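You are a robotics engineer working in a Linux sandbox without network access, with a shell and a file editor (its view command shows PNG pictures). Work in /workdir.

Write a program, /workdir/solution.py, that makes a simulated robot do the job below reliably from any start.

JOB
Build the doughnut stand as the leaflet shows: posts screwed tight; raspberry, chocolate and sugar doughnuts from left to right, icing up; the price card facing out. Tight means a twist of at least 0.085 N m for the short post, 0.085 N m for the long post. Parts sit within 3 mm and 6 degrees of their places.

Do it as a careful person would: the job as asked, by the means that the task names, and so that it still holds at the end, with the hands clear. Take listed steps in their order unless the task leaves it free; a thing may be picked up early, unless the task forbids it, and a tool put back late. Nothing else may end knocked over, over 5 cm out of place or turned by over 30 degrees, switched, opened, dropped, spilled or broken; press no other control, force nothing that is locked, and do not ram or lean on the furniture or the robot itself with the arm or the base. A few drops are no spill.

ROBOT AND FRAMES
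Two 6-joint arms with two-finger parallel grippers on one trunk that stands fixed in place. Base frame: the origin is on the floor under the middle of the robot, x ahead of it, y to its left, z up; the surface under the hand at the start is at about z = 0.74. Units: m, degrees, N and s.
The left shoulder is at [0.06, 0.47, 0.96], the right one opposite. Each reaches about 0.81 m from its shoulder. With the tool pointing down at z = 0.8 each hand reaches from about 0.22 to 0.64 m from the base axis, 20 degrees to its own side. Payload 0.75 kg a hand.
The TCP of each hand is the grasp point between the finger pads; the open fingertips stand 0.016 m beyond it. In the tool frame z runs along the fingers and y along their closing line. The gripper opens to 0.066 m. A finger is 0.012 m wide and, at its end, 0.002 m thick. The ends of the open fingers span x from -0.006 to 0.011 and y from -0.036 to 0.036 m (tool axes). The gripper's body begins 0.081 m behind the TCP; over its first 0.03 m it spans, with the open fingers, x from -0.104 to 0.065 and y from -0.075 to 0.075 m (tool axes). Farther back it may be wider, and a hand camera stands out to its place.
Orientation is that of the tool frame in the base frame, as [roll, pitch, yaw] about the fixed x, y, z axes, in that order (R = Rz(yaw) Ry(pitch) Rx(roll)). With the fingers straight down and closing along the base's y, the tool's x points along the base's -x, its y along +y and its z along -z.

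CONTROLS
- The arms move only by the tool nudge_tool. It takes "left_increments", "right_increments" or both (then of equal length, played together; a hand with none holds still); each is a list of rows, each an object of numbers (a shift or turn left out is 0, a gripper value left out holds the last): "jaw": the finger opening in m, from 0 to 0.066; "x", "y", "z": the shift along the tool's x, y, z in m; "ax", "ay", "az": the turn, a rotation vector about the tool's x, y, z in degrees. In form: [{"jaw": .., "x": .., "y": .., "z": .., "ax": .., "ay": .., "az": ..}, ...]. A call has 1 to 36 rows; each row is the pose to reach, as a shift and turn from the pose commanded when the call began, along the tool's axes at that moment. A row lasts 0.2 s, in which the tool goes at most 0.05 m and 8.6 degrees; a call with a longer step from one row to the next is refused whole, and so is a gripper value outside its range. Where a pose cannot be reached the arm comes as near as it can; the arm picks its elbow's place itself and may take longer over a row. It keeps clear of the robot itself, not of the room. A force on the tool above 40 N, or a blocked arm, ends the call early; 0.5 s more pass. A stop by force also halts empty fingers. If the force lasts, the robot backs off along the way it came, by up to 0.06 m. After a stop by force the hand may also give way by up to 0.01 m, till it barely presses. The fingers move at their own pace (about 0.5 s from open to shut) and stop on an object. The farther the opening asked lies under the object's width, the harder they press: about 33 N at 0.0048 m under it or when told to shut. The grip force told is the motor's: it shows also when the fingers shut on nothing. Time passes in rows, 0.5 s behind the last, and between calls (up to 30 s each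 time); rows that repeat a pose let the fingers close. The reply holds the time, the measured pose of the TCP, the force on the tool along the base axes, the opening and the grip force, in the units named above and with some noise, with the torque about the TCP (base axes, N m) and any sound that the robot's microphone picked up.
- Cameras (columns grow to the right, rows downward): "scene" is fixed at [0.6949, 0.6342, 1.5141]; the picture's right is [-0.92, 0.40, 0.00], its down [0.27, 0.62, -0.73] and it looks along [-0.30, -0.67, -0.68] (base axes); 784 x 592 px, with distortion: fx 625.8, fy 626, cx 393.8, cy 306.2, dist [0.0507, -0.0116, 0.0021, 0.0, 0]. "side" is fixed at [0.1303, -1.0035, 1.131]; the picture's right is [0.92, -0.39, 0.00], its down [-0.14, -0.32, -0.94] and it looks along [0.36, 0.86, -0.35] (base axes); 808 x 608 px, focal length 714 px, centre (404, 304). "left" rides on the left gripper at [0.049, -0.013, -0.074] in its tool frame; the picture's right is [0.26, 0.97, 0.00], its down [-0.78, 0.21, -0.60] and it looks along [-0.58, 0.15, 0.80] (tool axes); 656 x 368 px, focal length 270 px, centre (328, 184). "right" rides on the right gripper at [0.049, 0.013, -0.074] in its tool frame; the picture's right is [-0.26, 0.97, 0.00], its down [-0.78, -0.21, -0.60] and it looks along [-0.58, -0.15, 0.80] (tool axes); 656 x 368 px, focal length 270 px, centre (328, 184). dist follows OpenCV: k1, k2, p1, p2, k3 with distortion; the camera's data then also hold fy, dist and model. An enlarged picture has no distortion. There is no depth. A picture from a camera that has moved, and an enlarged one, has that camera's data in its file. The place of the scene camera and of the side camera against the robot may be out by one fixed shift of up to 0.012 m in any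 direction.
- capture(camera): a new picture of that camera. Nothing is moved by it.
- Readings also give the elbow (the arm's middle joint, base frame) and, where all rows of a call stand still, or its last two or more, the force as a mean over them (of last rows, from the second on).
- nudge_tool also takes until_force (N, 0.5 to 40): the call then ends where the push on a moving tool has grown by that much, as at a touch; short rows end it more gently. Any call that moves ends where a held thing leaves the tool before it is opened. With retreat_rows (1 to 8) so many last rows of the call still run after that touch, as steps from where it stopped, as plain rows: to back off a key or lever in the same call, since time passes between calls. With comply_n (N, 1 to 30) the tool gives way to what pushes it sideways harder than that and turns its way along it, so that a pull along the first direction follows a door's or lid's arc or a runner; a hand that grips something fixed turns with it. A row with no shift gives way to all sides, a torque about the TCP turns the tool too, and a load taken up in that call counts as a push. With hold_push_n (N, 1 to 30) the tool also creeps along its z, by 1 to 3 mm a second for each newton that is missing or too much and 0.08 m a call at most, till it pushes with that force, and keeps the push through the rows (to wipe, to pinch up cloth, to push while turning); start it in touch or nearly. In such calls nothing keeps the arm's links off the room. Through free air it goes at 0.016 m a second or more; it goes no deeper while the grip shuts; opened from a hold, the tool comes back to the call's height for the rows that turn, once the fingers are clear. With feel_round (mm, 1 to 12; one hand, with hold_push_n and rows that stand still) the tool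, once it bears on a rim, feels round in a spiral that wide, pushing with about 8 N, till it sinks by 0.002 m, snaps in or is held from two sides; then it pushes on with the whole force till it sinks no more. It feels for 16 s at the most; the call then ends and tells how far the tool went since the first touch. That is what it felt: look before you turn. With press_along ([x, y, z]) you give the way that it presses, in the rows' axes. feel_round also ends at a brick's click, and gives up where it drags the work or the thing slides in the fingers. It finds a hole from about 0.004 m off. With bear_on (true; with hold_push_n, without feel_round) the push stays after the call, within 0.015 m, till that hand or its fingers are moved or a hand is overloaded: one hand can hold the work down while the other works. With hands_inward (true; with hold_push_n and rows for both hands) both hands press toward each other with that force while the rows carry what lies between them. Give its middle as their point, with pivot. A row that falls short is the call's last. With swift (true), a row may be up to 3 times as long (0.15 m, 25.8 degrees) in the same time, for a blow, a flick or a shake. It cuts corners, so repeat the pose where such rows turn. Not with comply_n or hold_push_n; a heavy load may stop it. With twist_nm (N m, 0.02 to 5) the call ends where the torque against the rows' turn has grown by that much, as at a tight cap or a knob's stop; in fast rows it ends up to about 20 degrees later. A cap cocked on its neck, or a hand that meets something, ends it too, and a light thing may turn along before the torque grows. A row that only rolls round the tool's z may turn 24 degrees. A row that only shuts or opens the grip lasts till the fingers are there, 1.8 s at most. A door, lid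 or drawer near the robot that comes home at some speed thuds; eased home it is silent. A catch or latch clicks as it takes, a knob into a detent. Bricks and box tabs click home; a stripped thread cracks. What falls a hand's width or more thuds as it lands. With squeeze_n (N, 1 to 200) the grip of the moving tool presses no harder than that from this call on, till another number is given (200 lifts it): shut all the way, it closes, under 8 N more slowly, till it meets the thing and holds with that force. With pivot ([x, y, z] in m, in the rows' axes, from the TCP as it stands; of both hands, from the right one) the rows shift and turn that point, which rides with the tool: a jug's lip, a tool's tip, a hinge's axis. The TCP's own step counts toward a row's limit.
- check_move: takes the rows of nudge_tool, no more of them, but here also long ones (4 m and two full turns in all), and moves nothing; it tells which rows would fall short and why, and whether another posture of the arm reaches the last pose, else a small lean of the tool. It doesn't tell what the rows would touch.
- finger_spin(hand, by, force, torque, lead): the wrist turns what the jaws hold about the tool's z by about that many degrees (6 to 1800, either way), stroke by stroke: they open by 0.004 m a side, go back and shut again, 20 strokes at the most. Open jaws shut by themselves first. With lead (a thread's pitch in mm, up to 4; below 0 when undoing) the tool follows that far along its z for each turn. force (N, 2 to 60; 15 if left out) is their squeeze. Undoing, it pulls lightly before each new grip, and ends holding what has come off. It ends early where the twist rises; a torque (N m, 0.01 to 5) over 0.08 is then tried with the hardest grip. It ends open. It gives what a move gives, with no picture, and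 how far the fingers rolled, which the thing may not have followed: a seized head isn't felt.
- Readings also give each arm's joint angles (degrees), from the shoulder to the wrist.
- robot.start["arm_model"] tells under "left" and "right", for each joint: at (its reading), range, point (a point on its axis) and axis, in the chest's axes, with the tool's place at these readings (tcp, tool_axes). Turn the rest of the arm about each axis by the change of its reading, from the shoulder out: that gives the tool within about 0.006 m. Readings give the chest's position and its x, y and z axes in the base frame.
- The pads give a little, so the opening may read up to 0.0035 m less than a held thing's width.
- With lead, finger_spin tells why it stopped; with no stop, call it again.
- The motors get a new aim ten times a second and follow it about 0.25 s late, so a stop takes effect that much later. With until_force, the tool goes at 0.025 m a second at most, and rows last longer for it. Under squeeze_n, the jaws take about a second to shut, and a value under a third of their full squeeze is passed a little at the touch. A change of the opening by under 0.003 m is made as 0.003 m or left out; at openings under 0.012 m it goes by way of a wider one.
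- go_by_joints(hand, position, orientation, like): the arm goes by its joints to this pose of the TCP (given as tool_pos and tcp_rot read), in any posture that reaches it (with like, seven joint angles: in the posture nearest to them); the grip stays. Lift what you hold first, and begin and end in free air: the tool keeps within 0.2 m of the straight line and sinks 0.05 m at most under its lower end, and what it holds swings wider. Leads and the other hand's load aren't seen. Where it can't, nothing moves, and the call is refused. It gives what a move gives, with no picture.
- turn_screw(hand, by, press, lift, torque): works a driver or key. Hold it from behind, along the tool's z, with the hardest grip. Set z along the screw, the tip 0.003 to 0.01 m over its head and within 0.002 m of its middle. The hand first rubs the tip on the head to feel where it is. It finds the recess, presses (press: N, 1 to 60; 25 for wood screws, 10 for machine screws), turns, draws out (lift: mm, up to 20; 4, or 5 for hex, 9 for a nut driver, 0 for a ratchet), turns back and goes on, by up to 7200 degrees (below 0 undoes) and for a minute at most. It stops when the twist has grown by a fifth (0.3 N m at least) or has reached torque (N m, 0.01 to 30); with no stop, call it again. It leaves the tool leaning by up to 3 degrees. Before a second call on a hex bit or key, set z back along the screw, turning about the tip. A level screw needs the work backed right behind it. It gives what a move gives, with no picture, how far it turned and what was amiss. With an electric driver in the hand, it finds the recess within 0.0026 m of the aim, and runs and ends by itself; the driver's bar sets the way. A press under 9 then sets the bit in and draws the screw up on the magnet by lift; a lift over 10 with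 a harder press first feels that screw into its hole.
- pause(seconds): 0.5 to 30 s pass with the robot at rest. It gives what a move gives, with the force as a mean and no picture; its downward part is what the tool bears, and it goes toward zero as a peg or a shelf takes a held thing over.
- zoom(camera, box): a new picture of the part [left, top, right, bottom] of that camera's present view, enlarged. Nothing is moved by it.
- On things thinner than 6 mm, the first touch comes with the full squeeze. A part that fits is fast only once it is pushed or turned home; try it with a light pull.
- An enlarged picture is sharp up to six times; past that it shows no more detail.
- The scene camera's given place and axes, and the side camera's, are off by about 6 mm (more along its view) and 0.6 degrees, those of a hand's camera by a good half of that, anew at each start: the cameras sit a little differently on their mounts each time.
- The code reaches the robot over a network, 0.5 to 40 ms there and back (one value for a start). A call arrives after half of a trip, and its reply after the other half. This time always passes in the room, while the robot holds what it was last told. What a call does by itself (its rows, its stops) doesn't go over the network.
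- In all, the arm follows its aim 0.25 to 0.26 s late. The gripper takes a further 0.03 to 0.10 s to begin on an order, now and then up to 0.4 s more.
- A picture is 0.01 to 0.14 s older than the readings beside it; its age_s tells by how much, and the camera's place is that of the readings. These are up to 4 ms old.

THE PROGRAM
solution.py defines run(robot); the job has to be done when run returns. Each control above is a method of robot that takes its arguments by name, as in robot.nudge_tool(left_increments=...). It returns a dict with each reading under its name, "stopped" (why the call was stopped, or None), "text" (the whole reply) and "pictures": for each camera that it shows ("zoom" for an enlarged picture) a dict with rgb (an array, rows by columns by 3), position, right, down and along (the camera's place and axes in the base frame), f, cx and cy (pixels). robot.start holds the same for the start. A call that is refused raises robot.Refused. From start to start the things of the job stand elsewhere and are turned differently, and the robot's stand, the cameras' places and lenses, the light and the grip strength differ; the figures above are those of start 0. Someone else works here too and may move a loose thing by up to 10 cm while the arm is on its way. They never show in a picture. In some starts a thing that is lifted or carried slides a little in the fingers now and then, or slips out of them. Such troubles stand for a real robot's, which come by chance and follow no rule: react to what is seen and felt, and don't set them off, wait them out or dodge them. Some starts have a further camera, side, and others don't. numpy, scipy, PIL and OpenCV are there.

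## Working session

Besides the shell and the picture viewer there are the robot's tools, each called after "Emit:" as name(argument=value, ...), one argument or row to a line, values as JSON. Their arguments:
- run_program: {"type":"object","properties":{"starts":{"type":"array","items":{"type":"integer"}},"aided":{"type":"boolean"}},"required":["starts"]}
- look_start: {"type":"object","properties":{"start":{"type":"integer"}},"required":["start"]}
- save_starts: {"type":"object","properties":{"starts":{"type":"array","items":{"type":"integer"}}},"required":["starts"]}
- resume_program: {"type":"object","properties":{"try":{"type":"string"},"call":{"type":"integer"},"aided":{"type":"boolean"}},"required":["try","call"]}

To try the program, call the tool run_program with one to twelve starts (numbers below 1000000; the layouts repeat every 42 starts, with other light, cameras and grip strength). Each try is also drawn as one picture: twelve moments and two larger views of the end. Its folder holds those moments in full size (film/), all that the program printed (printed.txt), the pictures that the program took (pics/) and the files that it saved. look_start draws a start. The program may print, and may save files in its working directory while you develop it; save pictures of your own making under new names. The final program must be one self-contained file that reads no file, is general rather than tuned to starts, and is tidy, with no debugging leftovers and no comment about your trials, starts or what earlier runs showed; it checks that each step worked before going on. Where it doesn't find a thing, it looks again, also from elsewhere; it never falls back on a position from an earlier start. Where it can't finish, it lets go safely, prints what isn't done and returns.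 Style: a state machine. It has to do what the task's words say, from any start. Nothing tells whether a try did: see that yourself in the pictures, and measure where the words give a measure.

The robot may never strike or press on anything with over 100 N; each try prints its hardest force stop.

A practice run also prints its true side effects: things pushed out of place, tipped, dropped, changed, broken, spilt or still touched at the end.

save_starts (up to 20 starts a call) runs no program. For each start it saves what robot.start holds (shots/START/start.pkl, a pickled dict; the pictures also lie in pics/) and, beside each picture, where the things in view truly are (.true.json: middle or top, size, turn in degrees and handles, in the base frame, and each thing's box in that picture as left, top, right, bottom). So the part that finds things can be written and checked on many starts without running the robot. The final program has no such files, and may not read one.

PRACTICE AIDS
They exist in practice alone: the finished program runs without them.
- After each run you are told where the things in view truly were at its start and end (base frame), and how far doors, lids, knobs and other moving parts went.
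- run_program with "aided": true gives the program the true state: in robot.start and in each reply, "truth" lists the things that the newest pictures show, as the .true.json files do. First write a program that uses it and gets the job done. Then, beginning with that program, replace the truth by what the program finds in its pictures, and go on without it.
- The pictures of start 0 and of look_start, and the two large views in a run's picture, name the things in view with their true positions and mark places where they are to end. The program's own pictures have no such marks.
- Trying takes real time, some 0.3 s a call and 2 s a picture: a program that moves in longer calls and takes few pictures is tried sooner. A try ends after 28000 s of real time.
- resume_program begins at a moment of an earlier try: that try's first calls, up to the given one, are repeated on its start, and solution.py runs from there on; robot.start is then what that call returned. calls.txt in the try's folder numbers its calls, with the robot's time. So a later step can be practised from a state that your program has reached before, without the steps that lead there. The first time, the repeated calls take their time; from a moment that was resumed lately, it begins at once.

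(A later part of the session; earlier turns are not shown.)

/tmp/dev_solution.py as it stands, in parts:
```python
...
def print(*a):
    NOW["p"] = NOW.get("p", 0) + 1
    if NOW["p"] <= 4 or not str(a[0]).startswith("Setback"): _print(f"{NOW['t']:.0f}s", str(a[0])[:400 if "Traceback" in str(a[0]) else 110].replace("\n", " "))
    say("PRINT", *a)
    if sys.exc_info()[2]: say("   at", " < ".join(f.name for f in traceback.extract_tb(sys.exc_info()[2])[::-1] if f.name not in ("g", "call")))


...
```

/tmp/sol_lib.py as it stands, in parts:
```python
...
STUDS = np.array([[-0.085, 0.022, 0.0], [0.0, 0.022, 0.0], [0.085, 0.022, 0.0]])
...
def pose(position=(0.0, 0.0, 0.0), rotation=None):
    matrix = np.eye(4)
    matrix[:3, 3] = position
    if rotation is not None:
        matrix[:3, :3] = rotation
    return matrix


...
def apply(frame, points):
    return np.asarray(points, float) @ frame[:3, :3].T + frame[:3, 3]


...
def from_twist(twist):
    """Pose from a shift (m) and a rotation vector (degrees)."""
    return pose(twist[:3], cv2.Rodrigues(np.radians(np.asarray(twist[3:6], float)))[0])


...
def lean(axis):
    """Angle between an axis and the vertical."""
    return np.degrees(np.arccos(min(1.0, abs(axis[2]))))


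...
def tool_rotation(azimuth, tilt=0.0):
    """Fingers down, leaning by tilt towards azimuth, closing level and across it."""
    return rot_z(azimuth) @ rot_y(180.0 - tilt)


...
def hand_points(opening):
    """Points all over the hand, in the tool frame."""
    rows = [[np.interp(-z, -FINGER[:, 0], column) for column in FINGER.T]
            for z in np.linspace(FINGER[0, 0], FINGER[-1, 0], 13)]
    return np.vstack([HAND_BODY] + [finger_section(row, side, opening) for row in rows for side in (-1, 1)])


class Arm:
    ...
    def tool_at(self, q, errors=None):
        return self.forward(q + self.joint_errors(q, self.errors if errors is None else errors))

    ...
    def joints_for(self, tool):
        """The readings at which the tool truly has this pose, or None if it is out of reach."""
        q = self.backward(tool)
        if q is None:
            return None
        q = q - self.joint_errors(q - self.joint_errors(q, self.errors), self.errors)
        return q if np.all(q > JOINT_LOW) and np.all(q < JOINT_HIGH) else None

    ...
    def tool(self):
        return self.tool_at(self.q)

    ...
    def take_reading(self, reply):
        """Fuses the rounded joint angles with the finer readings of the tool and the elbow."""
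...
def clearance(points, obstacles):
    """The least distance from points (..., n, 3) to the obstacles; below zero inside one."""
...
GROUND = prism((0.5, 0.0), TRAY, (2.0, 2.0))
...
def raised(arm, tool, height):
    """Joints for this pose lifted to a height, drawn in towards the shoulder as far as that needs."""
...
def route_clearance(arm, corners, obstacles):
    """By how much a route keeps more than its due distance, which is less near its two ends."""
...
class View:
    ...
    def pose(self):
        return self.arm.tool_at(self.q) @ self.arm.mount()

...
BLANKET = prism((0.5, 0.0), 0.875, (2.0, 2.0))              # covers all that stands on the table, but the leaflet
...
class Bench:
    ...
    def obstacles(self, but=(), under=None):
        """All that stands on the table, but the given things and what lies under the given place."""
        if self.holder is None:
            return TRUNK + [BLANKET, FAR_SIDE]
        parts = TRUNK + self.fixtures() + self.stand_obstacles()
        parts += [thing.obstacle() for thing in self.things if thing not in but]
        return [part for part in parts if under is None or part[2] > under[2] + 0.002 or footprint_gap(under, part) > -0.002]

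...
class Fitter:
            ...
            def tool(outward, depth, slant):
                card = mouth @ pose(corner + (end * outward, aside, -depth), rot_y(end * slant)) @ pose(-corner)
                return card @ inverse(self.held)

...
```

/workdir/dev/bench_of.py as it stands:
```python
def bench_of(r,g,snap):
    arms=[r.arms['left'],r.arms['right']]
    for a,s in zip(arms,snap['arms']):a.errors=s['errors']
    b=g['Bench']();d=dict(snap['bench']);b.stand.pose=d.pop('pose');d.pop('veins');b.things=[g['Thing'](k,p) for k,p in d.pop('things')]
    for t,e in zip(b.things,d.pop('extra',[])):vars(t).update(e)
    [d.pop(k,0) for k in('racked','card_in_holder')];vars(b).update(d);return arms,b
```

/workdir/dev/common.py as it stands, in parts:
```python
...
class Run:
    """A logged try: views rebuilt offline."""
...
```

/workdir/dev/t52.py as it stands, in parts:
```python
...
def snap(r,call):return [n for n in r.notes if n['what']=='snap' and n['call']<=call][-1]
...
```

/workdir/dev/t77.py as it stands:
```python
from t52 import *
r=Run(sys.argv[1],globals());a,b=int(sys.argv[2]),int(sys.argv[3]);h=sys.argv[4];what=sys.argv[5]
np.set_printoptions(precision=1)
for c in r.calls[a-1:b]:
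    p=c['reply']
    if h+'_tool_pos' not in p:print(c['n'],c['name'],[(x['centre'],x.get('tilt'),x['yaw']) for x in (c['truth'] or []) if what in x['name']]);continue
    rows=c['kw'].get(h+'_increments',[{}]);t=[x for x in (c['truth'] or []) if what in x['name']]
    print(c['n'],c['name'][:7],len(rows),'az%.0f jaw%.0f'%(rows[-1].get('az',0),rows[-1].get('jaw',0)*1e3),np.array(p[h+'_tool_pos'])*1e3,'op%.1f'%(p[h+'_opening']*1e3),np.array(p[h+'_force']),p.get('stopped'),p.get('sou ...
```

```bash
cd /workdir/dev; python3 t77.py 049_start42 797 804 left base | cut -c1-200; python3 t77.py 049_start42 797 804 right base | cut -c1-200; python3 t77.py 049_start42 827 832 left base | cut -c1-200;python3 t77.py 049_start42 827 832 right base | cut -c1-200; cat ../src/35_room.py; cat ../src/30_arm.py
```

```text
797 nudge_t 1 az0 jaw0 [ 262.3  564.4 1050.5] op65.5 [0.8 0.1 0.1] None None [([0.393, -0.059, 0.762], 0, -65.0)]
798 nudge_t 1 az0 jaw0 [ 262.3  564.4 1050.5] op65.5 [ 0.4  0.4 -0.2] None None [([0.393, -0.059, 0.762], 0, -65.0)]
799 nudge_t 1 az0 jaw0 [ 262.2  564.4 1050.5] op65.5 [ 0.4  0.2 -0.1] None None [([0.393, -0.059, 0.762], 0, -65.0)]
800 nudge_t 1 az0 jaw0 [ 262.2  564.4 1050.5] op65.5 [1.5 0.5 0.1] None None [([0.393, -0.059, 0.762], 0, -65.0)]
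801 nudge_t 1 az0 jaw0 [ 262.1  564.5 1050.5] op65.5 [ 1.2  0.4 -0.2] None None [([0.395, -0.062, 0.762], 0, -66.0)]
802 nudge_t 25 az155 jaw66 [365.3   7.4 885.3] op65.5 [-3.9  8.6 -0.8] None None [([0.395, -0.062, 0.762], 0, -66.0)]
803 capture [([0.395, -0.062, 0.762], 0, -66.0)]
804 nudge_t 25 az-155 jaw66 [ 261.2  565.6 1051.6] op65.5 [2.7 0.7 1.9] None None [([0.395, -0.062, 0.762], 0, -66.0)]
797 nudge_t 9 az-0 jaw0 [383.5  21.6 827.1] op51.4 [1.1 0.6 1.9] None None [([0.393, -0.059, 0.762], 0, -65.0)]
798 nudge_t 3 az0 jaw0 [383.9  22.3 821.8] op51.4 [1.  1.6 1.4] None None [([0.393, -0.059, 0.762], 0, -65.0)]
799 nudge_t 4 az0 jaw66 [383.9  22.3 821.7] op65.5 [-1.9 -1.4 -2.1] None None [([0.393, -0.059, 0.762], 0, -65.0)]
800 nudge_t 4 az-0 jaw66 [378.2  19.7 856.7] op65.5 [ 4.6  5.9 -0.8] None None [([0.393, -0.059, 0.762], 0, -65.0)]
801 nudge_t 27 az45 jaw66 [ 250.  -571.3 1047.4] op65.5 [ 3.3 -1.4  0.7] None None [([0.395, -0.062, 0.762], 0, -66.0)]
802 nudge_t 1 az0 jaw0 [ 249.4 -571.  1047.1] op65.5 [ 2.3 -0.4  1.7] None None [([0.395, -0.062, 0.762], 0, -66.0)]
803 capture [([0.395, -0.062, 0.762], 0, -66.0)]
804 nudge_t 1 az0 jaw0 [ 248.9 -570.9 1046.7] op65.5 [ 1.5 -0.3  0.6] None None [([0.395, -0.062, 0.762], 0, -66.0)]
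827 nudge_t 1 az0 jaw0 [ 259.6  565.5 1050.5] op65.5 [0.5 0.8 0.8] None None [([0.395, -0.062, 0.762], 0, -66.0)]
828 nudge_t 1 az0 jaw0 [ 259.6  565.5 1050.5] op65.5 [0.3 0.3 0.2] None None [([0.395, -0.062, 0.762], 0, -66.0)]
829 nudge_t 1 az0 jaw0 [ 259.6  565.5 1050.5] op65.5 [0.5 0.  0.9] None None [([0.395, -0.062, 0.762], 0, -66.0)]
830 nudge_t 1 az0 jaw0 [ 259.5  565.6 1050.5] op65.5 [ 0.   0.  -0.1] None None [([0.395, -0.062, 0.762], 0, -66.0)]
831 nudge_t 25 az155 jaw66 [367.    6.6 884.7] op65.5 [-5.2  6.7  0.1] None None [([0.395, -0.062, 0.762], 0, -66.0)]
832 capture [([0.395, -0.062, 0.762], 0, -66.0)]
827 nudge_t 1 az-0 jaw0 [387.9  20.7 840.4] op47.3 [-1.2 -3.3  0.5] None None [([0.395, -0.062, 0.762], 0, -66.0)]
828 nudge_t 4 az0 jaw66 [387.7  20.3 840.1] op66.0 [-0.9 -1.9 -1.3] None None [([0.395, -0.062, 0.762], 0, -66.0)]
829 nudge_t 4 az-0 jaw66 [385.1  17.7 874.7] op66.0 [ 0.8 -0.6 -1.7] None None [([0.395, -0.062, 0.762], 0, -66.0)]
830 nudge_t 27 az46 jaw66 [ 250.2 -569.8 1047.4] op66.0 [ 4.  -1.1  2.2] None None [([0.395, -0.062, 0.762], 0, -66.0)]
831 nudge_t 1 az0 jaw0 [ 249.7 -569.7 1046.6] op66.0 [3.  0.3 1.6] None None [([0.395, -0.062, 0.762], 0, -66.0)]
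832 capture [([0.395, -0.062, 0.762], 0, -66.0)]
# ---------------------------------------------------------------- keeping clear
def prism(centre, top, half=(0.0, 0.0), radius=0.0, yaw=0.0, slope=0.0):
    """An obstacle from the table up to top: a box grown by radius, leaning along its x by slope."""
    return np.array([centre[0], centre[1], top, half[0], half[1], radius,
                     np.cos(np.radians(yaw)), np.sin(np.radians(yaw)), slope])


def clearance(points, obstacles):
    """The least distance from points (..., n, 3) to the obstacles; below zero inside one."""
    if not len(obstacles):
        return np.full(points.shape[:-2], 1.0)
    x, y, top, half_x, half_y, radius, cos, sin, slope = np.array(obstacles, np.float32).T
    points = points.astype(np.float32)
    dx, dy, z = points[..., 0:1] - x, points[..., 1:2] - y, points[..., 2:3]
    along = np.abs(dx * cos + dy * sin - slope * (z - TABLE)) - half_x
    across = np.abs(dy * cos - dx * sin) - half_y
    beside = np.hypot(np.maximum(along, 0), np.maximum(across, 0)) + np.minimum(np.maximum(along, across), 0) - radius
    gap = np.hypot(np.maximum(beside, 0), np.maximum(z - top, 0)) + np.minimum(np.maximum(beside, z - top), 0)
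    return gap.min(axis=(-1, -2))


def prism_points(part, bottom, margin):
    """Points all round an upright obstacle, from this height up."""
    x, y, top, half_x, half_y, radius, cos, sin, _ = part
    corners = block((-half_x, -half_y, bottom), (half_x, half_y, top + margin))
    points = corners[:, None] + lathe([(radius + margin, 0.0)], 12)
    return apply(pose((x, y, 0.0), rot_z(heading((cos, sin)))), points.reshape(-1, 3))


GROUND = prism((0.5, 0.0), TRAY, (2.0, 2.0))
TRUNK = [prism((0.0, 0.0), 0.85, (0.18, 0.64))] + [prism(shoulder, 0.90, radius=0.115) for shoulder in SHOULDERS.values()]


def moving_points(arm):
    points = hand_points(arm.opening)
    return points if arm.load is None else np.vstack([points, arm.load])


def raised(arm, tool, height):
    """Joints for this pose lifted to a height, drawn in towards the shoulder as far as that needs."""
    inward = np.r_[arm.shoulder[:2] - tool[:2, 3], 0.0] / flat_distance(arm.shoulder, tool[:3, 3])
    for pull in np.arange(0.0, 0.2, 0.01):
        q = arm.joints_for(shifted(tool, pull * inward + max(0.0, height - tool[2, 3]) * UP))
        if q is not None:
            return q
    return None


def route_clearance(arm, corners, obstacles):
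    """By how much a route keeps more than its due distance, which is less near its two ends."""
    points, route = moving_points(arm), [arm.q]
    for corner in corners:
        route += list(np.linspace(route[-1], corner, int(np.abs(corner - route[-1]).max() / 2.0) + 2)[1:])
    tools = [arm.tool_at(q) for q in route]
    gaps = np.array([clearance(apply(tool, points), obstacles) for tool in tools])
    places = np.array([tool[:3, 3] for tool in tools])
    due = np.full(len(route), 0.025)
    for end in (0, -1):
        due = np.minimum(due, gaps[end] - 0.003 + 0.2 * np.maximum(np.linalg.norm(places - places[end], axis=1) - 0.04, 0))
    return np.min(gaps - due)


def travel(arm, goal, obstacles, speed=0.2):
    """Takes the arm to these joints by the lowest route that is clear."""
    if goal is None:
        raise Setback(f"a pose is out of the {arm.hand} arm's reach")
    obstacles, routes = list(obstacles) + [GROUND], []
    for height in (0.0, 0.82, 0.86, 0.90, 0.94, 0.98, 1.04, 1.10):
        corners = [raised(arm, arm.tool, height), raised(arm, arm.tool_at(goal), height), goal] if height else [goal]
        if any(corner is None for corner in corners):
            continue
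        routes.append((route_clearance(arm, corners, obstacles), corners))
        if routes[-1][0] >= 0:
            break
    spare, corners = max(routes, key=lambda route: route[0])
    if spare < -0.015:
        raise Setback(f"the {arm.hand} arm has no clear route")
    arm.glide(corners, speed)


def tool_seeing(arm, target, distance, rotation, row=110):
    """The tool pose with this rotation from which the target shows in the given row, midway across."""
    ray = np.array([0.0, (row - HAND_PICTURE[1] / 2) / HAND_FOCAL, 1.0])
    return pose(target - rotation @ apply(arm.mount(), distance * ray / np.linalg.norm(ray)), rotation)


def viewpoint(arm, target, distance, obstacles, turn=0.0, least_tilt=-10):
    """Joints from which the hand's camera looks at the target as steeply as it can; None if it cannot."""
    for tilt in range(least_tilt, 51, 10):
        tool = tool_seeing(arm, target, distance, tool_rotation(arm.bearing(target), tilt) @ rot_z(turn))
        q = arm.joints_for(tool)
        if q is not None and q[4] > 12 and clearance(apply(tool, moving_points(arm)), obstacles) > 0.02:
            return q
    return None


# ---------------------------------------------------------------- the arms
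SHOULDERS = {"left": np.array([0.06, 0.47, 0.96]), "right": np.array([0.06, -0.47, 0.96])}
UPPER_ARM = np.array([0.06, 0.0, 0.30])
FOREARM, HAND_LENGTH = 0.30, 0.1998
JOINT_LOW = np.array([-110.0, -60.0, 22.0, -100.0, 6.0, -168.0])
JOINT_HIGH = np.array([110.0, 69.5, 165.0, 100.0, 121.0, 168.0])
COMPLIANCE = np.array([0.75, 0.15, 0.15, 0.5, 0.4, 0.0])    # how far each joint gives, in degrees a newton metre
MOST_LEAD = 0.06                                            # an arm that trails its command by more counts as blocked
WIDE_OPEN = 0.066
HAND_FOCAL, HAND_PICTURE = 270.0, np.array([656, 368])
FINGERTIP = np.array([0.0035, 0.0, 0.016])
# Cross sections of a finger: z, lowest x, highest x, inner and outer y beyond the half opening.
FINGER = np.array([[0.016, -0.002, 0.009, 0.0, 0.002], [-0.025, -0.017, 0.018, 0.0035, 0.020],
                   [-0.045, -0.028, 0.028, 0.005, 0.026], [-0.068, -0.021, 0.020, 0.007, 0.026]])
HAND_BODY = np.vstack([block((-0.020, -0.075, -0.097), (0.020, 0.075, -0.078), 0.014),
                       block((0.038, -0.025, -0.097), (0.065, 0.025, -0.082), 0.014),
                       block((0.043, -0.025, -0.082), (0.056, 0.025, -0.073), 0.014),
                       block((-0.116, -0.025, -0.135), (-0.060, 0.025, -0.095), 0.018),
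                       block((-0.040, -0.030, -0.200), (0.040, 0.030, -0.100), 0.030)])


def finger_section(row, side, opening):
    z, x0, x1, y0, y1 = row
    return [[x, side * (opening / 2 + y), z] for x in (x0, (x0 + x1) / 2, x1) for y in (y0, y1)]


def hand_points(opening):
    """Points all over the hand, in the tool frame."""
    rows = [[np.interp(-z, -FINGER[:, 0], column) for column in FINGER.T]
            for z in np.linspace(FINGER[0, 0], FINGER[-1, 0], 13)]
    return np.vstack([HAND_BODY] + [finger_section(row, side, opening) for row in rows for side in (-1, 1)])


class Arm:
    """One arm, with a model of its joint errors and of its joints' friction.

    Poses are true poses in the base frame; joints are in the terms of the readings.
    """

    def __init__(self, robot, hand):
        self.robot, self.hand = robot, hand
        self.side = 1.0 if hand == "right" else -1.0
        self.shoulder = SHOULDERS[hand]
        self.errors = np.zeros(15)          # joint offsets, gravity flex, camera mount
        self.lag_trim = np.zeros((6, 2))    # learnt part of the lag, by joint and direction
        self.command = None                 # joints last commanded; None when not known
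        self.load = None                    # points of the held thing, in the tool frame
        self.table_tint = None
        self.take_reading(robot.start)
        self.jaw = self.opening
        self.nominal_mount = inverse(self.forward(self.q)) @ picture_pose(robot.start["pictures"][hand])

    # ---- model
    def chain(self, q):
        turned = rot_z(self.side * q[0])
        upper = turned @ rot_y(q[1])
        fore = upper @ rot_y(q[2])
        rolled = fore @ rot_z(self.side * q[3])
        tool = rolled @ rot_y(q[4]) @ rot_z(self.side * q[5])
        elbow = self.shoulder + upper @ UPPER_ARM
        wrist = elbow + fore[:, 2] * FOREARM
        points = np.array([self.shoulder, self.shoulder, elbow, wrist, wrist, wrist])
        axes = np.array([self.side * UP, turned[:, 1], turned[:, 1], self.side * fore[:, 2], rolled[:, 1],
                         self.side * tool[:, 2]])
        return pose(wrist + tool[:, 2] * HAND_LENGTH, tool), points, axes

    def forward(self, q):
        return self.chain(q)[0]

    def backward(self, tool):
        wrist = tool[:3, 3] - tool[:3, 2] * HAND_LENGTH - self.shoulder
        span, upper = np.linalg.norm(wrist), np.linalg.norm(UPPER_ARM)
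        if not 0.1 < span < upper + FOREARM:
            return None
        at_shoulder = np.degrees(np.arccos((upper ** 2 + span ** 2 - FOREARM ** 2) / (2 * upper * span)))
        at_wrist = np.degrees(np.arccos((FOREARM ** 2 + span ** 2 - upper ** 2) / (2 * FOREARM * span)))
        slope = heading((wrist[2], np.hypot(wrist[0], wrist[1])))
        lift = slope - at_shoulder - heading(UPPER_ARM[[2, 0]])
        rest = (rot_z(heading(wrist)) @ rot_y(slope + at_wrist)).T @ tool[:3, :3]
        return np.array([self.side * heading(wrist), lift, slope + at_wrist - lift, self.side * heading(rest[:, 2]),
                         np.degrees(np.arccos(np.clip(rest[2, 2], -1, 1))),
                         self.side * heading((-rest[2, 0], rest[2, 1]))])

    @staticmethod
    def weight_torques(q):
        """Rough torques of the arm's own weight about the shoulder, the elbow and the wrist (N m)."""
        upper = np.linalg.norm(UPPER_ARM) * np.sin(np.radians(q[1] + heading(UPPER_ARM[[2, 0]])))
        fore = FOREARM * np.sin(np.radians(q[1] + q[2]))
        hand = 0.08 * np.sin(np.radians(q[1] + q[2] + q[4] * np.sign(np.cos(np.radians(q[3])))))
        return 7.85 * np.array([2.5 * upper + 1.5 * fore + hand, 1.5 * fore + hand, hand])

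    def joint_errors(self, q, errors):
        total = errors[:6].copy()
        total[[1, 2, 4]] += errors[6:9] * self.weight_torques(q)
        return total

    def tool_at(self, q, errors=None):
        return self.forward(q + self.joint_errors(q, self.errors if errors is None else errors))

    def mount(self, errors=None):
        return self.nominal_mount @ from_twist((self.errors if errors is None else errors)[9:])

    def joints_for(self, tool):
        """The readings at which the tool truly has this pose, or None if it is out of reach."""
        q = self.backward(tool)
        if q is None:
            return None
        q = q - self.joint_errors(q - self.joint_errors(q, self.errors), self.errors)
        return q if np.all(q > JOINT_LOW) and np.all(q < JOINT_HIGH) else None

    @property
    def tool(self):
        return self.tool_at(self.q)

    def bearing(self, place):
        return heading(np.asarray(place)[:2] - self.shoulder[:2])

    def take_reading(self, reply):
        """Fuses the rounded joint angles with the finer readings of the tool and the elbow."""
        q = np.delete(np.array(reply[self.hand + "_joint angles"], float), 2)
        turn = Rotation.from_euler("xyz", reply[self.hand + "_tcp_rot"], degrees=True).as_matrix()
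        tool, points, axes = self.chain(q)
        at_tool = np.radians(np.cross(axes, tool[:3, 3] - points).T)
        at_elbow = np.radians(np.cross(axes, points[2] - points).T) * (np.arange(6) < 2)
        metre = 700.0
        slopes = np.vstack([np.eye(6), axes.T, metre * at_tool, metre * at_elbow])
        misses = np.r_[np.zeros(6), to_twist(pose(rotation=turn @ tool[:3, :3].T))[3:],
                       metre * (reply[self.hand + "_tool_pos"] - tool[:3, 3]),
                       metre * (reply[self.hand + "_elbow"] - points[2])]
        self.q = q + np.linalg.lstsq(slopes, misses, rcond=None)[0]
        self.opening = reply[self.hand + "_opening"]
        self.reply = reply

    # ---- motion
    def lag(self, q, way):
        """How far each joint ends from its command when it moves the given way (-1, 0 or 1)."""
        shoulder, elbow, wrist = self.weight_torques(q)
        sag = np.array([0.0, 0.165 * shoulder, 0.15 * elbow, 0.0, 0.1 + 0.3 * wrist, 0.0])
        friction = np.array([0.30, 0.108 * abs(shoulder), 0.42, 0.18, 0.22, 0.40])
        trim = np.where(way == 0, self.lag_trim.mean(1), self.lag_trim[np.arange(6), (way > 0).astype(int)])
        return sag - way * friction + trim

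    def sync(self):
        """Makes the commanded pose known again, without moving."""
        command = self.q - self.lag(self.q, np.zeros(6))
        command[2] = max(command[2], JOINT_LOW[2] - 6.0)
        tool = self.forward(command)
        self.take_reading(self.robot.go_by_joints(
            hand=self.hand, position=tool[:3, 3].tolist(), like=np.insert(command, 2, 0.0).tolist(),
            orientation=Rotation.from_matrix(tool[:3, :3]).as_euler("xyz", degrees=True).tolist()))
        self.command = command

    def nudge(self, twists, **options):
        rows = [dict(zip(("x", "y", "z", "ax", "ay", "az"), map(float, twist)), jaw=min(float(self.jaw), WIDE_OPEN))
                for twist in twists]
        self.command = None
        self.take_reading(self.robot.nudge_tool(**{self.hand + "_increments": rows}, **options))
        if "out of reach" in self.reply["text"]:
            raise Setback(f"the {self.hand} arm fell short of a pose")

    def send(self, commands, **options):
        """Plays joint commands, a row each, with rows put in between where a step is too long."""
        if self.command is None:
            self.sync()
        rows = [self.command]
        for command in commands:
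            step = to_twist(inverse(self.forward(rows[-1])) @ self.forward(command))
            parts = int(max(np.linalg.norm(step[:3]) / 0.045, np.linalg.norm(step[3:]) / 8.0)) + 1
            rows += list(np.linspace(rows[-1], command, parts + 1)[1:])
        for first in range(1, len(rows), 36):
            origin = inverse(self.forward(self.command))
            batch = rows[first:first + 36]
            self.nudge([to_twist(origin @ self.forward(row)) for row in batch], **options)
            if self.reply["stopped"]:
                raise Setback(f"the {self.hand} arm was stopped: {self.reply['stopped']}")
            self.command = batch[-1]

    def follow(self, path, learn=True, rest=0):
        """Leads the joints along a path, commanding each ahead by its friction."""
        if self.command is None:
            self.sync()
        way, anchor, commands = np.zeros(6), self.q.copy(), []
        for q in path:
            moving = np.abs(q - anchor) > (0.04, 0.07, 0.08, 0.1, 0.1, 0.3)
            way = np.where(moving, np.sign(q - anchor), way)
            anchor = np.where(moving, q, anchor)
            commands.append(q - self.lag(q, way))
        self.send(commands + commands[-1:] * rest)
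        miss = self.q - path[-1]
        if learn and np.abs(miss).max() < 2.0:
            for joint in np.flatnonzero(way):
                self.lag_trim[joint, int(way[joint] > 0)] += 0.4 * miss[joint]
            self.lag_trim = np.clip(self.lag_trim, -0.7, 0.7)

    def line_path(self, start, goal, speed):
        """Joints along a straight line of the tool, a row apart; None if a part is out of reach."""
        twist = to_twist(inverse(start) @ goal)
        rows = int(max(np.linalg.norm(twist[:3]) / (0.2 * speed), np.linalg.norm(twist[3:]) / 5.0)) + 1
        path = [self.joints_for(start @ from_twist(twist * (row + 1) / rows)) for row in range(rows)]
        return None if any(q is None for q in path) else path

    def line(self, goal, speed=0.05, **options):
        path = self.line_path(self.tool, goal, speed)
        if path is None:
            raise Setback(f"a pose is out of the {self.hand} arm's reach")
        self.follow(path, **options)

    def glide(self, corners, speed=0.2):
        """Runs through joint corners with a soft start and a soft stop."""
        corners = np.array([self.q] + list(corners))
        tools = [self.forward(q) for q in corners]
        steps = [to_twist(inverse(a) @ b) for a, b in zip(tools, tools[1:])]
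        rows = np.cumsum([0.0] + [max(np.linalg.norm(step[:3]) / (0.2 * speed), np.linalg.norm(step[3:]) / 7.5,
                                      np.abs(turn).max() / 7.5, 1e-3)
                                  for step, turn in zip(steps, np.diff(corners, axis=0))])
        count = int(np.ceil(rows[-1])) + 3
        paces = np.minimum(1.0, np.minimum(np.arange(1, count + 1), np.arange(count, 0, -1)) / 3.0)
        stations = np.cumsum(paces) / paces.sum() * rows[-1]
        self.follow([np.array([np.interp(s, rows, column) for column in corners.T]) for s in stations], rest=1)

    def settle(self, goal, point=FINGERTIP, level=0.0007, height=0.001, tries=8):
        """Corrects the pose until a point of the tool is within the tolerances of its place."""
        for _ in range(tries):
            miss = apply(self.tool, point) - apply(goal, point)
            if np.hypot(miss[0], miss[1]) <= level and abs(miss[2]) <= height:
                return True
            self.line(goal)
        return False

    def grip(self, opening, squeeze=200, rows=3):
        """Sets the fingers while the arm stands still."""
        self.jaw = opening
        if self.command is None:
            self.nudge(np.zeros((rows, 6)), squeeze_n=squeeze)
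        else:
            self.send([self.q - self.lag(self.q, np.zeros(6))] * rows, squeeze_n=squeeze)

    def roll(self, degrees, pace=20.0, **options):
        """Turns the tool about its own axis; tells whether the turn ran to its end."""
        if self.command is None:
            self.sync()
        angles, command = np.linspace(0, degrees, int(abs(degrees) / pace) + 2)[1:], self.command
        self.nudge([(0, 0, 0, 0, 0, angle) for angle in angles], **options)
        self.command = None if self.reply["stopped"] else command + np.eye(6)[5] * self.side * degrees
        return not self.reply["stopped"]

    def haul(self, shift):
        """Pulls a heavy load along a level line, bearing a part of its weight, for as far as the arm's strength goes."""
        start, length = self.tool, np.linalg.norm(shift)
        force, progress = 4.0 * shift / length + 6.0 * UP, []
        while len(progress) < 8 or progress[-1] > progress[-8] + 0.003:
            progress.append((self.tool[:3, 3] - start[:3, 3]) @ shift / length)
            behind, aim = (shifted(start, shift * min(1.0, (progress[-1] + ahead) / length) + 0.002 * UP)
                           for ahead in (0.0, 0.01))
            origin, q = self.joints_for(behind), self.joints_for(aim)
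            if progress[-1] > length - 0.004 or self.opening < 0.001 or origin is None or q is None:
                return
            _, points, axes = self.chain(q)
            free = q - self.lag(q, np.sign(q - origin) * (np.abs(q - origin) > 0.1))
            give = COMPLIANCE[:, None] * np.cross(axes, aim[:3, 3] - points)
            while flat_distance(self.forward(free + give @ force)[:3, 3], self.forward(self.q)[:3, 3]) > MOST_LEAD:
                force[:2] *= 0.95
            self.send(np.linspace(self.command, free + give @ force, 3)[1:])
            force += (200.0, 200.0, 1500.0) * (aim[:3, 3] - self.tool[:3, 3])
            force[2] = np.clip(force[2], -3.0, 20.0)

    # ---- the hand's camera
    def look(self):
        return View(self.robot.capture(camera=self.hand)["pictures"][self.hand], self)
```

```bash
cd /workdir/dev; python3 t77.py 049_start42 716 721 right base | cut -c1-200; cat bench_of.py; cat ../src/60_bench.py
```

```text
716 nudge_t 1 az0 jaw0 [344.7  80.1 802.7] op46.4 [-0.9 -4.2 -0.6] None None [([0.361, 0.003, 0.762], 0, -59.0)]
717 nudge_t 4 az-0 jaw66 [344.2  80.7 802.8] op66.0 [ 0.8  2.7 -0.2] None None [([0.361, 0.003, 0.762], 0, -59.0)]
718 nudge_t 4 az0 jaw66 [333.4  75.6 834.2] op66.0 [ 2.8  8.8 -1.2] None None [([0.361, 0.003, 0.762], 0, -59.0)]
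719 nudge_t 30 az40 jaw66 [ 249.4 -570.5 1046.9] op66.0 [ 3.  -0.9  1.5] None None [([0.393, -0.059, 0.762], 0, -65.0)]
720 nudge_t 1 az0 jaw0 [ 248.5 -570.3 1046.2] op66.0 [ 2.3 -1.5  0.8] None None [([0.393, -0.059, 0.762], 0, -65.0)]
721 capture [([0.393, -0.059, 0.762], 0, -65.0)]
def bench_of(r,g,snap):
    arms=[r.arms['left'],r.arms['right']]
    for a,s in zip(arms,snap['arms']):a.errors=s['errors']
    b=g['Bench']();d=dict(snap['bench']);b.stand.pose=d.pop('pose');d.pop('veins');b.things=[g['Thing'](k,p) for k,p in d.pop('things')]
    for t,e in zip(b.things,d.pop('extra',[])):vars(t).update(e)
    [d.pop(k,0) for k in('racked','card_in_holder')];vars(b).update(d);return arms,b
# ---------------------------------------------------------------- what is known of the table
SURVEY_SPOTS = ((0.33, 0.55), (0.50, 0.58), (0.66, 0.52), (0.68, 0.28), (0.50, 0.32), (0.33, 0.28),
                (0.33, 0.02), (0.50, 0.04), (0.66, 0.02))
FLOORS = (TABLE + 0.002, TABLE + 0.014, MARBLE, MARBLE + 0.012)     # the heights at which a fallen part is sought
BLANKET = prism((0.5, 0.0), 0.875, (2.0, 2.0))              # covers all that stands on the table, but the leaflet
FAR_SIDE = prism((1.11, 0.0), 1.05, (0.5, 1.0), slope=0.3)  # covers the leaflet, wherever it stands


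def box_on_table(frame, size):
    return prism(frame[:3, 3], TABLE + size[2], size[:2] / 2, yaw=heading(frame[:3, 0]))


def footprint_gap(places, obstacle):
    """The level distance from places to an obstacle's foot."""
    points = np.concatenate([places[..., :2], np.full(places.shape[:-1] + (1,), TABLE - 1.0)], -1)
    return clearance(points[..., None, :], [np.r_[obstacle[:8], 0.0]])


class Bench:
    """The table with all that is on it, and how far the stand is built."""

    def __init__(self):
        self.stand, self.things = Stand(), []
        self.rack = self.holder = self.leaflet = self.tray = self.margins = None
        self.built = [[], [], []]                   # the kinds of the parts on each stud, from the bottom up
        self.turns = [0.0, 0.0, 0.0]                # how far each post has been turned
        self.twists = [0.0, 0.0, 0.0]               # the twist that each post was felt to withstand
        self.card_in_slot = self.inspected = False
        self.offsets = [0.0, 0.0, 0.0]              # how far each top doughnut lay off its post's middle at the end
        self.unchecked = None                       # the stud whose stack has changed since it was last seen

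    def stack_top(self, stud):
        """The height at which the next doughnut comes to lie on this stud."""
        return MARBLE + DISC_HEIGHT + RING_HEIGHT * sum(kind in FLAVOURS for kind in self.built[stud])

    def fixtures(self):
        behind = apply(self.leaflet, (0.1, 0.0, 0.0))
        leaflet = prism(behind, TABLE + LEAFLET[1], (0.1, LEAFLET[0] / 2), yaw=heading(self.leaflet[:3, 0]),
                        slope=LEAFLET_LEAN)
        return [leaflet, box_on_table(self.rack, RACK), box_on_table(self.holder, HOLDER + 0.008 * UP), self.tray]

    def stand_obstacles(self):
        yaw = heading(self.stand.pose[:3, 0])
        parts = [prism(self.stand.pose[:3, 3], MARBLE, SLAB[:2] / 2, yaw=yaw),
                 prism(self.stand.place(SLOT), MARBLE + (CARD[2] if self.card_in_slot else BRASS[2]),
                       BRASS[:2] / 2, yaw=yaw)]
        for stud, kinds in enumerate(self.built):
            place = self.stand.place(STUDS[stud])
            height = DISC_HEIGHT + POST_LENGTHS[POSTS[stud]] + 0.002 if len(kinds) > 1 else STUD_HEIGHT
            parts.append(prism(place, MARBLE + height, radius=POST_RADIUS if len(kinds) > 1 else 0.003))
            if kinds:
                parts.append(prism(place, self.stack_top(stud), radius=RING_RADIUS))
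        return parts

    def obstacles(self, but=(), under=None):
        """All that stands on the table, but the given things and what lies under the given place."""
        if self.holder is None:
            return TRUNK + [BLANKET, FAR_SIDE]
        parts = TRUNK + self.fixtures() + self.stand_obstacles()
        parts += [thing.obstacle() for thing in self.things if thing not in but]
        return [part for part in parts if under is None or part[2] > under[2] + 0.002 or footprint_gap(under, part) > -0.002]

    def floor_at(self, place):
        """The height of what a round part rests on here; half way at the tray's edge."""
        if footprint_gap(np.asarray(place), self.stand_obstacles()[0]) < 0:
            return MARBLE
        return TABLE + (TRAY - TABLE) * ramp(footprint_gap(np.asarray(place), self.tray), 0.024, -0.004)

    def lies_flat(self, thing):
        """Whether a round part lies level on the bare table or tray, clear of all that it could lean on."""
        gaps = [footprint_gap(thing.place, part) for part in self.obstacles(but=[thing]) if part is not self.tray]
        return (thing.pose[2, 2] > 0.998 and thing.place[2] < TRAY + 0.002 and min(gaps) > 0.024
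                and not -0.008 < footprint_gap(thing.place, self.tray) < 0.028)

    def wanted(self, kind):
        """How many of a kind the stand still lacks; any doughnut that is not in sight may lie overturned."""
        if kind == OVERTURNED:
            return sum(map(self.missing, FLAVOURS))
        return PART_COUNTS[kind] - sum(kinds.count(kind) for kinds in self.built)

    def loose(self, kind):
        """The surest sightings of a kind, no more of them than are still wanted."""
        return [thing for thing in self.things if thing.kind == kind][:self.wanted(kind)]

    def missing(self, kind):
        return self.wanted(kind) - len(self.loose(kind))

    def parts(self):
        return [thing for kind in KINDS for thing in self.loose(kind)]

    def strays(self):
        """The parts that lie awry or icing down, or on top of something."""
        return [thing for thing in self.parts() if thing.kind != "card"
                and (thing.kind == OVERTURNED or not thing.is_upright or thing.place[2] > TRAY + 0.01)]

    def adopt(self, thing):
        """Takes note of a part that has been found; False if it is known already or none of its kind is missing."""
        known = self.parts()
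        if not self.missing(thing.kind) or any(np.linalg.norm(other.middle - thing.middle) < 0.012 for other in known):
            return False
        self.things = [thing] + [other for other in self.things
                                 if other in known or flat_distance(other.place, thing.place) > 0.04]
        return True

    def open_floor(self):
        """The cells of the map where a loose part can be."""
        behind = apply(inverse(self.leaflet), np.dstack([MAP, np.zeros(MAP.shape[:2])]))[..., 0]
        return (self.margins > 0) & (behind < 0.2)

    def read(self, atlas):
        """Finds the fixtures anew, with the card and the round parts that lie on the table."""
        if self.tray is None:
            self.leaflet, self.margins = spot_leaflet(atlas), table_margins(atlas)
        self.tray = spot_tray(atlas)
        allowed = self.open_floor() & (footprint_gap(MAP, self.stand_obstacles()[0]) > 0.01)
        self.read_rack(atlas, allowed)
        allowed &= footprint_gap(MAP, box_on_table(self.rack, RACK)) > 0.012
        sightings = spot_round_things(atlas, allowed)
        self.read_holder(atlas, allowed, sightings)
        self.things = [Thing(kind, pose(np.r_[place, self.floor_at(place)])) for kind, place, _ in sightings
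                       if footprint_gap(place, box_on_table(self.holder, HOLDER)) > 0.012]
        if not self.card_in_slot:
            self.things.append(Thing("card", self.holder @ pose((0.0, 0.0, HOLDER_FLOOR))))

    def read_posts(self, atlas):
        """Sees which posts stand in the rack, and which stand loose on their studs."""
        feet = [self.rack @ pose((x, 0.0, RACK_FLOOR)) for x in RACK_HOLES]
        self.things += [Thing(kind, foot) for foot in feet for kind in [atlas.post_at(foot[:3, 3])] if kind]
        for stud, kinds in enumerate(self.built):
            if kinds and not self.twists[stud]:
                stands = atlas.post_at(self.stand.place(STUDS[stud] + THREAD_START * UP)) is not None
                kinds[1:], self.turns[stud] = [POSTS[stud]] * stands, self.turns[stud] * stands

    def seek(self, kind, views):
        """The likeliest sightings of a part that has fallen or has been put aside."""
        tall = self.stand_obstacles()[1:] + [thing.obstacle() for thing in self.things if thing.kind in POSTS]
        known = tall + self.fixtures()[1:3]
        atlas = Atlas(views, [prism_points(part, self.floor_at(part[:2]), 0.003) for part in known])
        allowed = self.open_floor()
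        allowed &= np.min([footprint_gap(MAP, part) for part in known + self.fixtures()[:1]], axis=0) > 0.003
        allowed &= np.min([flat_distance(MAP, shoulder) for shoulder in SHOULDERS.values()], axis=0) < 0.76
        for thing in self.parts():
            allowed &= flat_distance(MAP, thing.place) > (0.035 if kind in POSTS else 0.025)
        if kind in POSTS:
            place, score = spot_standing_post(atlas, allowed)
            foot = np.r_[place, self.floor_at(place)]
            sightings = [(pose(foot), score * (atlas.post_at(foot) == kind))]
            sightings += [spot_lying_post(atlas, POST_LENGTHS[kind], floor, allowed) for floor in FLOORS]
        else:
            sightings = [(pose(np.r_[place, floor]), score) for floor in FLOORS
                         for seen, place, score in spot_round_things(atlas, allowed, floor, "plain", 0.3)
                         if (seen == "disc") == (kind == "disc")]
        return [Thing(kind, frame) for frame, score in sorted(sightings, key=lambda sighting: -sighting[1])[:3] if score > 0.3]

    def read_rack(self, atlas, allowed):
        guess, score = spot_block(RACK, *(atlas.layer(rating, TABLE + RACK[2]) for rating in ("warm", "ground")), allowed)
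        if score < 0.55:
            raise Setback("the rack of posts is not in sight")
        self.rack = fit_shape(atlas.nearest(guess[:3, 3], 6), RACK_SHAPE, guess, (0.01, 0.01, 0.0002, 0.01, 0.01, 4),
                              rate_rack, (0.012, 0.005, 0.003))[0]

    def read_holder(self, atlas, allowed, sightings):
        likely = allowed * (1.0 if self.holder is None else flat_distance(MAP, self.holder[:3, 3]) < 0.13)
        for _, place, score in sightings:
            likely = likely * (1 - 0.5 * ramp(score, 0.8, 0.9) * (flat_distance(MAP, place) < 0.04))
        warm, ground = (atlas.layer(rating, TABLE + HOLDER[2]) for rating in ("warm", "ground"))
        holder, score = spot_block(HOLDER, np.maximum(warm, 0.8 * (1 - ground)), ground, likely)
        if score > 0.55:
            self.holder = holder
        elif self.holder is None:
            raise Setback("the card's holder is not in sight")
```

```bash
cd /workdir/dev; cat > t104.py <<'E'
from t52 import *
np.set_printoptions(precision=1)
r=Run('049_start42',globals())
for call in(719,801,830):
    arms,b=bench_of(r,globals(),snap(r,call));arm=arms[1];arm.load=None
    arm.take_reading(r.calls[call-2]['reply']);ob=b.obstacles()+[BLANKET,GROUND]
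    print('call',call,'tool',arm.tool[:3,3]*1e3,'tilt',lean(arm.tool[:3,2]),'q',arm.q,'built',b.built, 'posts',b.stand.place(STUDS)[:,:2]*1e3)
    place = np.r_[arm.shoulder[:2] + (0.20, -0.10 * arm.side), 1.05]
    goal = arm.joints_for(pose(place, tool_rotation(-20 * arm.side)))
    for height in (0.0, 0.82, 0.86, 0.90, 0.94, 0.98, 1.04, 1.10):
        corners = [raised(arm, arm.tool, height), raised(arm, arm.tool_at(goal), height), goal] if height else [goal]
        if any(c is None for c in corners):print(height,None);continue
        print(height,'%.1f'%(1e3*route_clearance(arm,corners,ob)),'real %.1f'%(1e3*route_clearance(arm,corners,b.obstacles())),arm.tool_at(corners[0])[:3,3]*1e3)
    rows=r.calls[call-1]['kw']['right_increments'];T0=arm.tool
    for row in rows[:9]:
        T=T0@from_twist([row[k] for k in('x','y','z','ax','ay','az')])
        print('   ',T[:3,3]*1e3,'%.1f'%(1e3*clearance(apply(T,hand_points(0.066)),b.obstacles())))
E
python3 t104.py
```

```text
call 719 tool [330.3  85.9 834.3] tilt 20.988284726816033 q [ 68.6  52.3  52.1 -18.1  63.8  51.7] built [['disc', 'short post', 'raspberry'], ['disc', 'long post'], ['disc', 'short post']] posts [[341.1  92.6]
 [385.3  20. ]
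 [429.5 -52.6]]
0.0 3.0 real -22.5 [ 260. -570. 1050.]
0.82 3.0 real -22.5 [330.3  85.9 834.3]
0.86 3.0 real -24.5 [330.3  85.9 860. ]
0.9 3.0 real -11.5 [330.3  85.9 900. ]
0.94 3.0 real 3.0 [330.3  85.9 940. ]
0.98 3.0 real 3.0 [330.3  85.9 980. ]
1.04 3.0 real 3.0 [ 317.2   58.9 1040. ]
1.1 3.0 real 3.0 [ 304.1   32.  1100. ]
    [350.5  69.1 840.4] 0.6
    [378.4  39.6 854.5] 5.5
    [397.4  16.1 864.7] 19.3
    [414.6  -8.2 874.6] -4.4
    [430.1 -33.4 884.3] 9.2
    [443.8 -59.2 893.8] 19.8
    [455.6 -85.6 902.9] 20.7
    [ 465.5 -112.3  911.8] 41.1
    [ 473.6 -139.2  920.4] 67.4
call 801 tool [377.3  30.6 856.9] tilt 10.89810173501826 q [59.2 48.4 53.2 -6.9 71.  33.5] built [['disc', 'short post', 'raspberry', 'raspberry'], ['disc', 'long post'], ['disc', 'short post']] posts [[ 381.6   32.6]
 [ 418.3  -44.1]
 [ 455.  -120.8]]
0.0 3.0 real -23.4 [ 260. -570. 1050.]
0.82 3.0 real -23.4 [377.3  30.6 856.9]
0.86 3.0 real -23.2 [377.3  30.6 860. ]
0.9 3.0 real -10.6 [377.3  30.6 900. ]
0.94 3.0 real 3.0 [377.3  30.6 940. ]
0.98 3.0 real 3.0 [377.3  30.6 980. ]
1.04 3.0 real 3.0 [ 361.2    5.2 1040. ]
1.1 3.0 real 3.0 [ 345.2  -20.1 1100. ]
    [392.9  13.4 864.4] 4.2
    [414.4 -17.7 878.6] 0.1
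    [428.6 -41.8 888.9] 24.7
    [441.1 -66.6 898.9] 1.7
    [451.9 -91.9 908.6] 17.7
    [ 460.9 -117.5  918. ] 44.6
    [ 468.1 -143.4  927.1] 45.3
    [ 473.6 -169.3  935.8] 54.9
    [ 477.3 -195.2  944.2] 71.9
call 830 tool [384.1  28.3 874.7] tilt 7.49831725090833 q [58.1 51.5 43.6 -5.2 80.6 30.6] built [['disc', 'short post', 'raspberry', 'raspberry', 'raspberry'], ['disc', 'long post'], ['disc', 'short post']] posts [[ 381.6   32.6]
 [ 418.3  -44.1]
 [ 455.  -120.8]]
0.0 3.0 real -18.4 [ 260. -570. 1050.]
0.82 3.0 real -18.4 [384.1  28.3 874.7]
0.86 3.0 real -18.4 [384.1  28.3 874.7]
0.9 3.0 real -3.9 [384.1  28.3 900. ]
0.94 3.0 real 3.0 [384.1  28.3 940. ]
0.98 3.0 real 3.0 [378.7  20.  980. ]
1.04 3.0 real 3.0 [ 362.3   -5.2 1040. ]
1.1 3.0 real 3.0 [ 340.5  -38.7 1100. ]
    [399.7   7.1 877.2] -4.0
    [420.5 -23.1 891.3] 7.9
    [434.5 -46.9 901.6] 18.2
    [446.8 -71.3 911.6] 9.7
    [457.4 -96.3 921.3] 29.9
    [ 466.3 -121.6  930.6] 53.7
    [ 473.4 -147.2  939.7] 58.1
    [ 478.8 -172.9  948.4] 68.4
    [ 482.4 -198.6  956.7] 85.3
```

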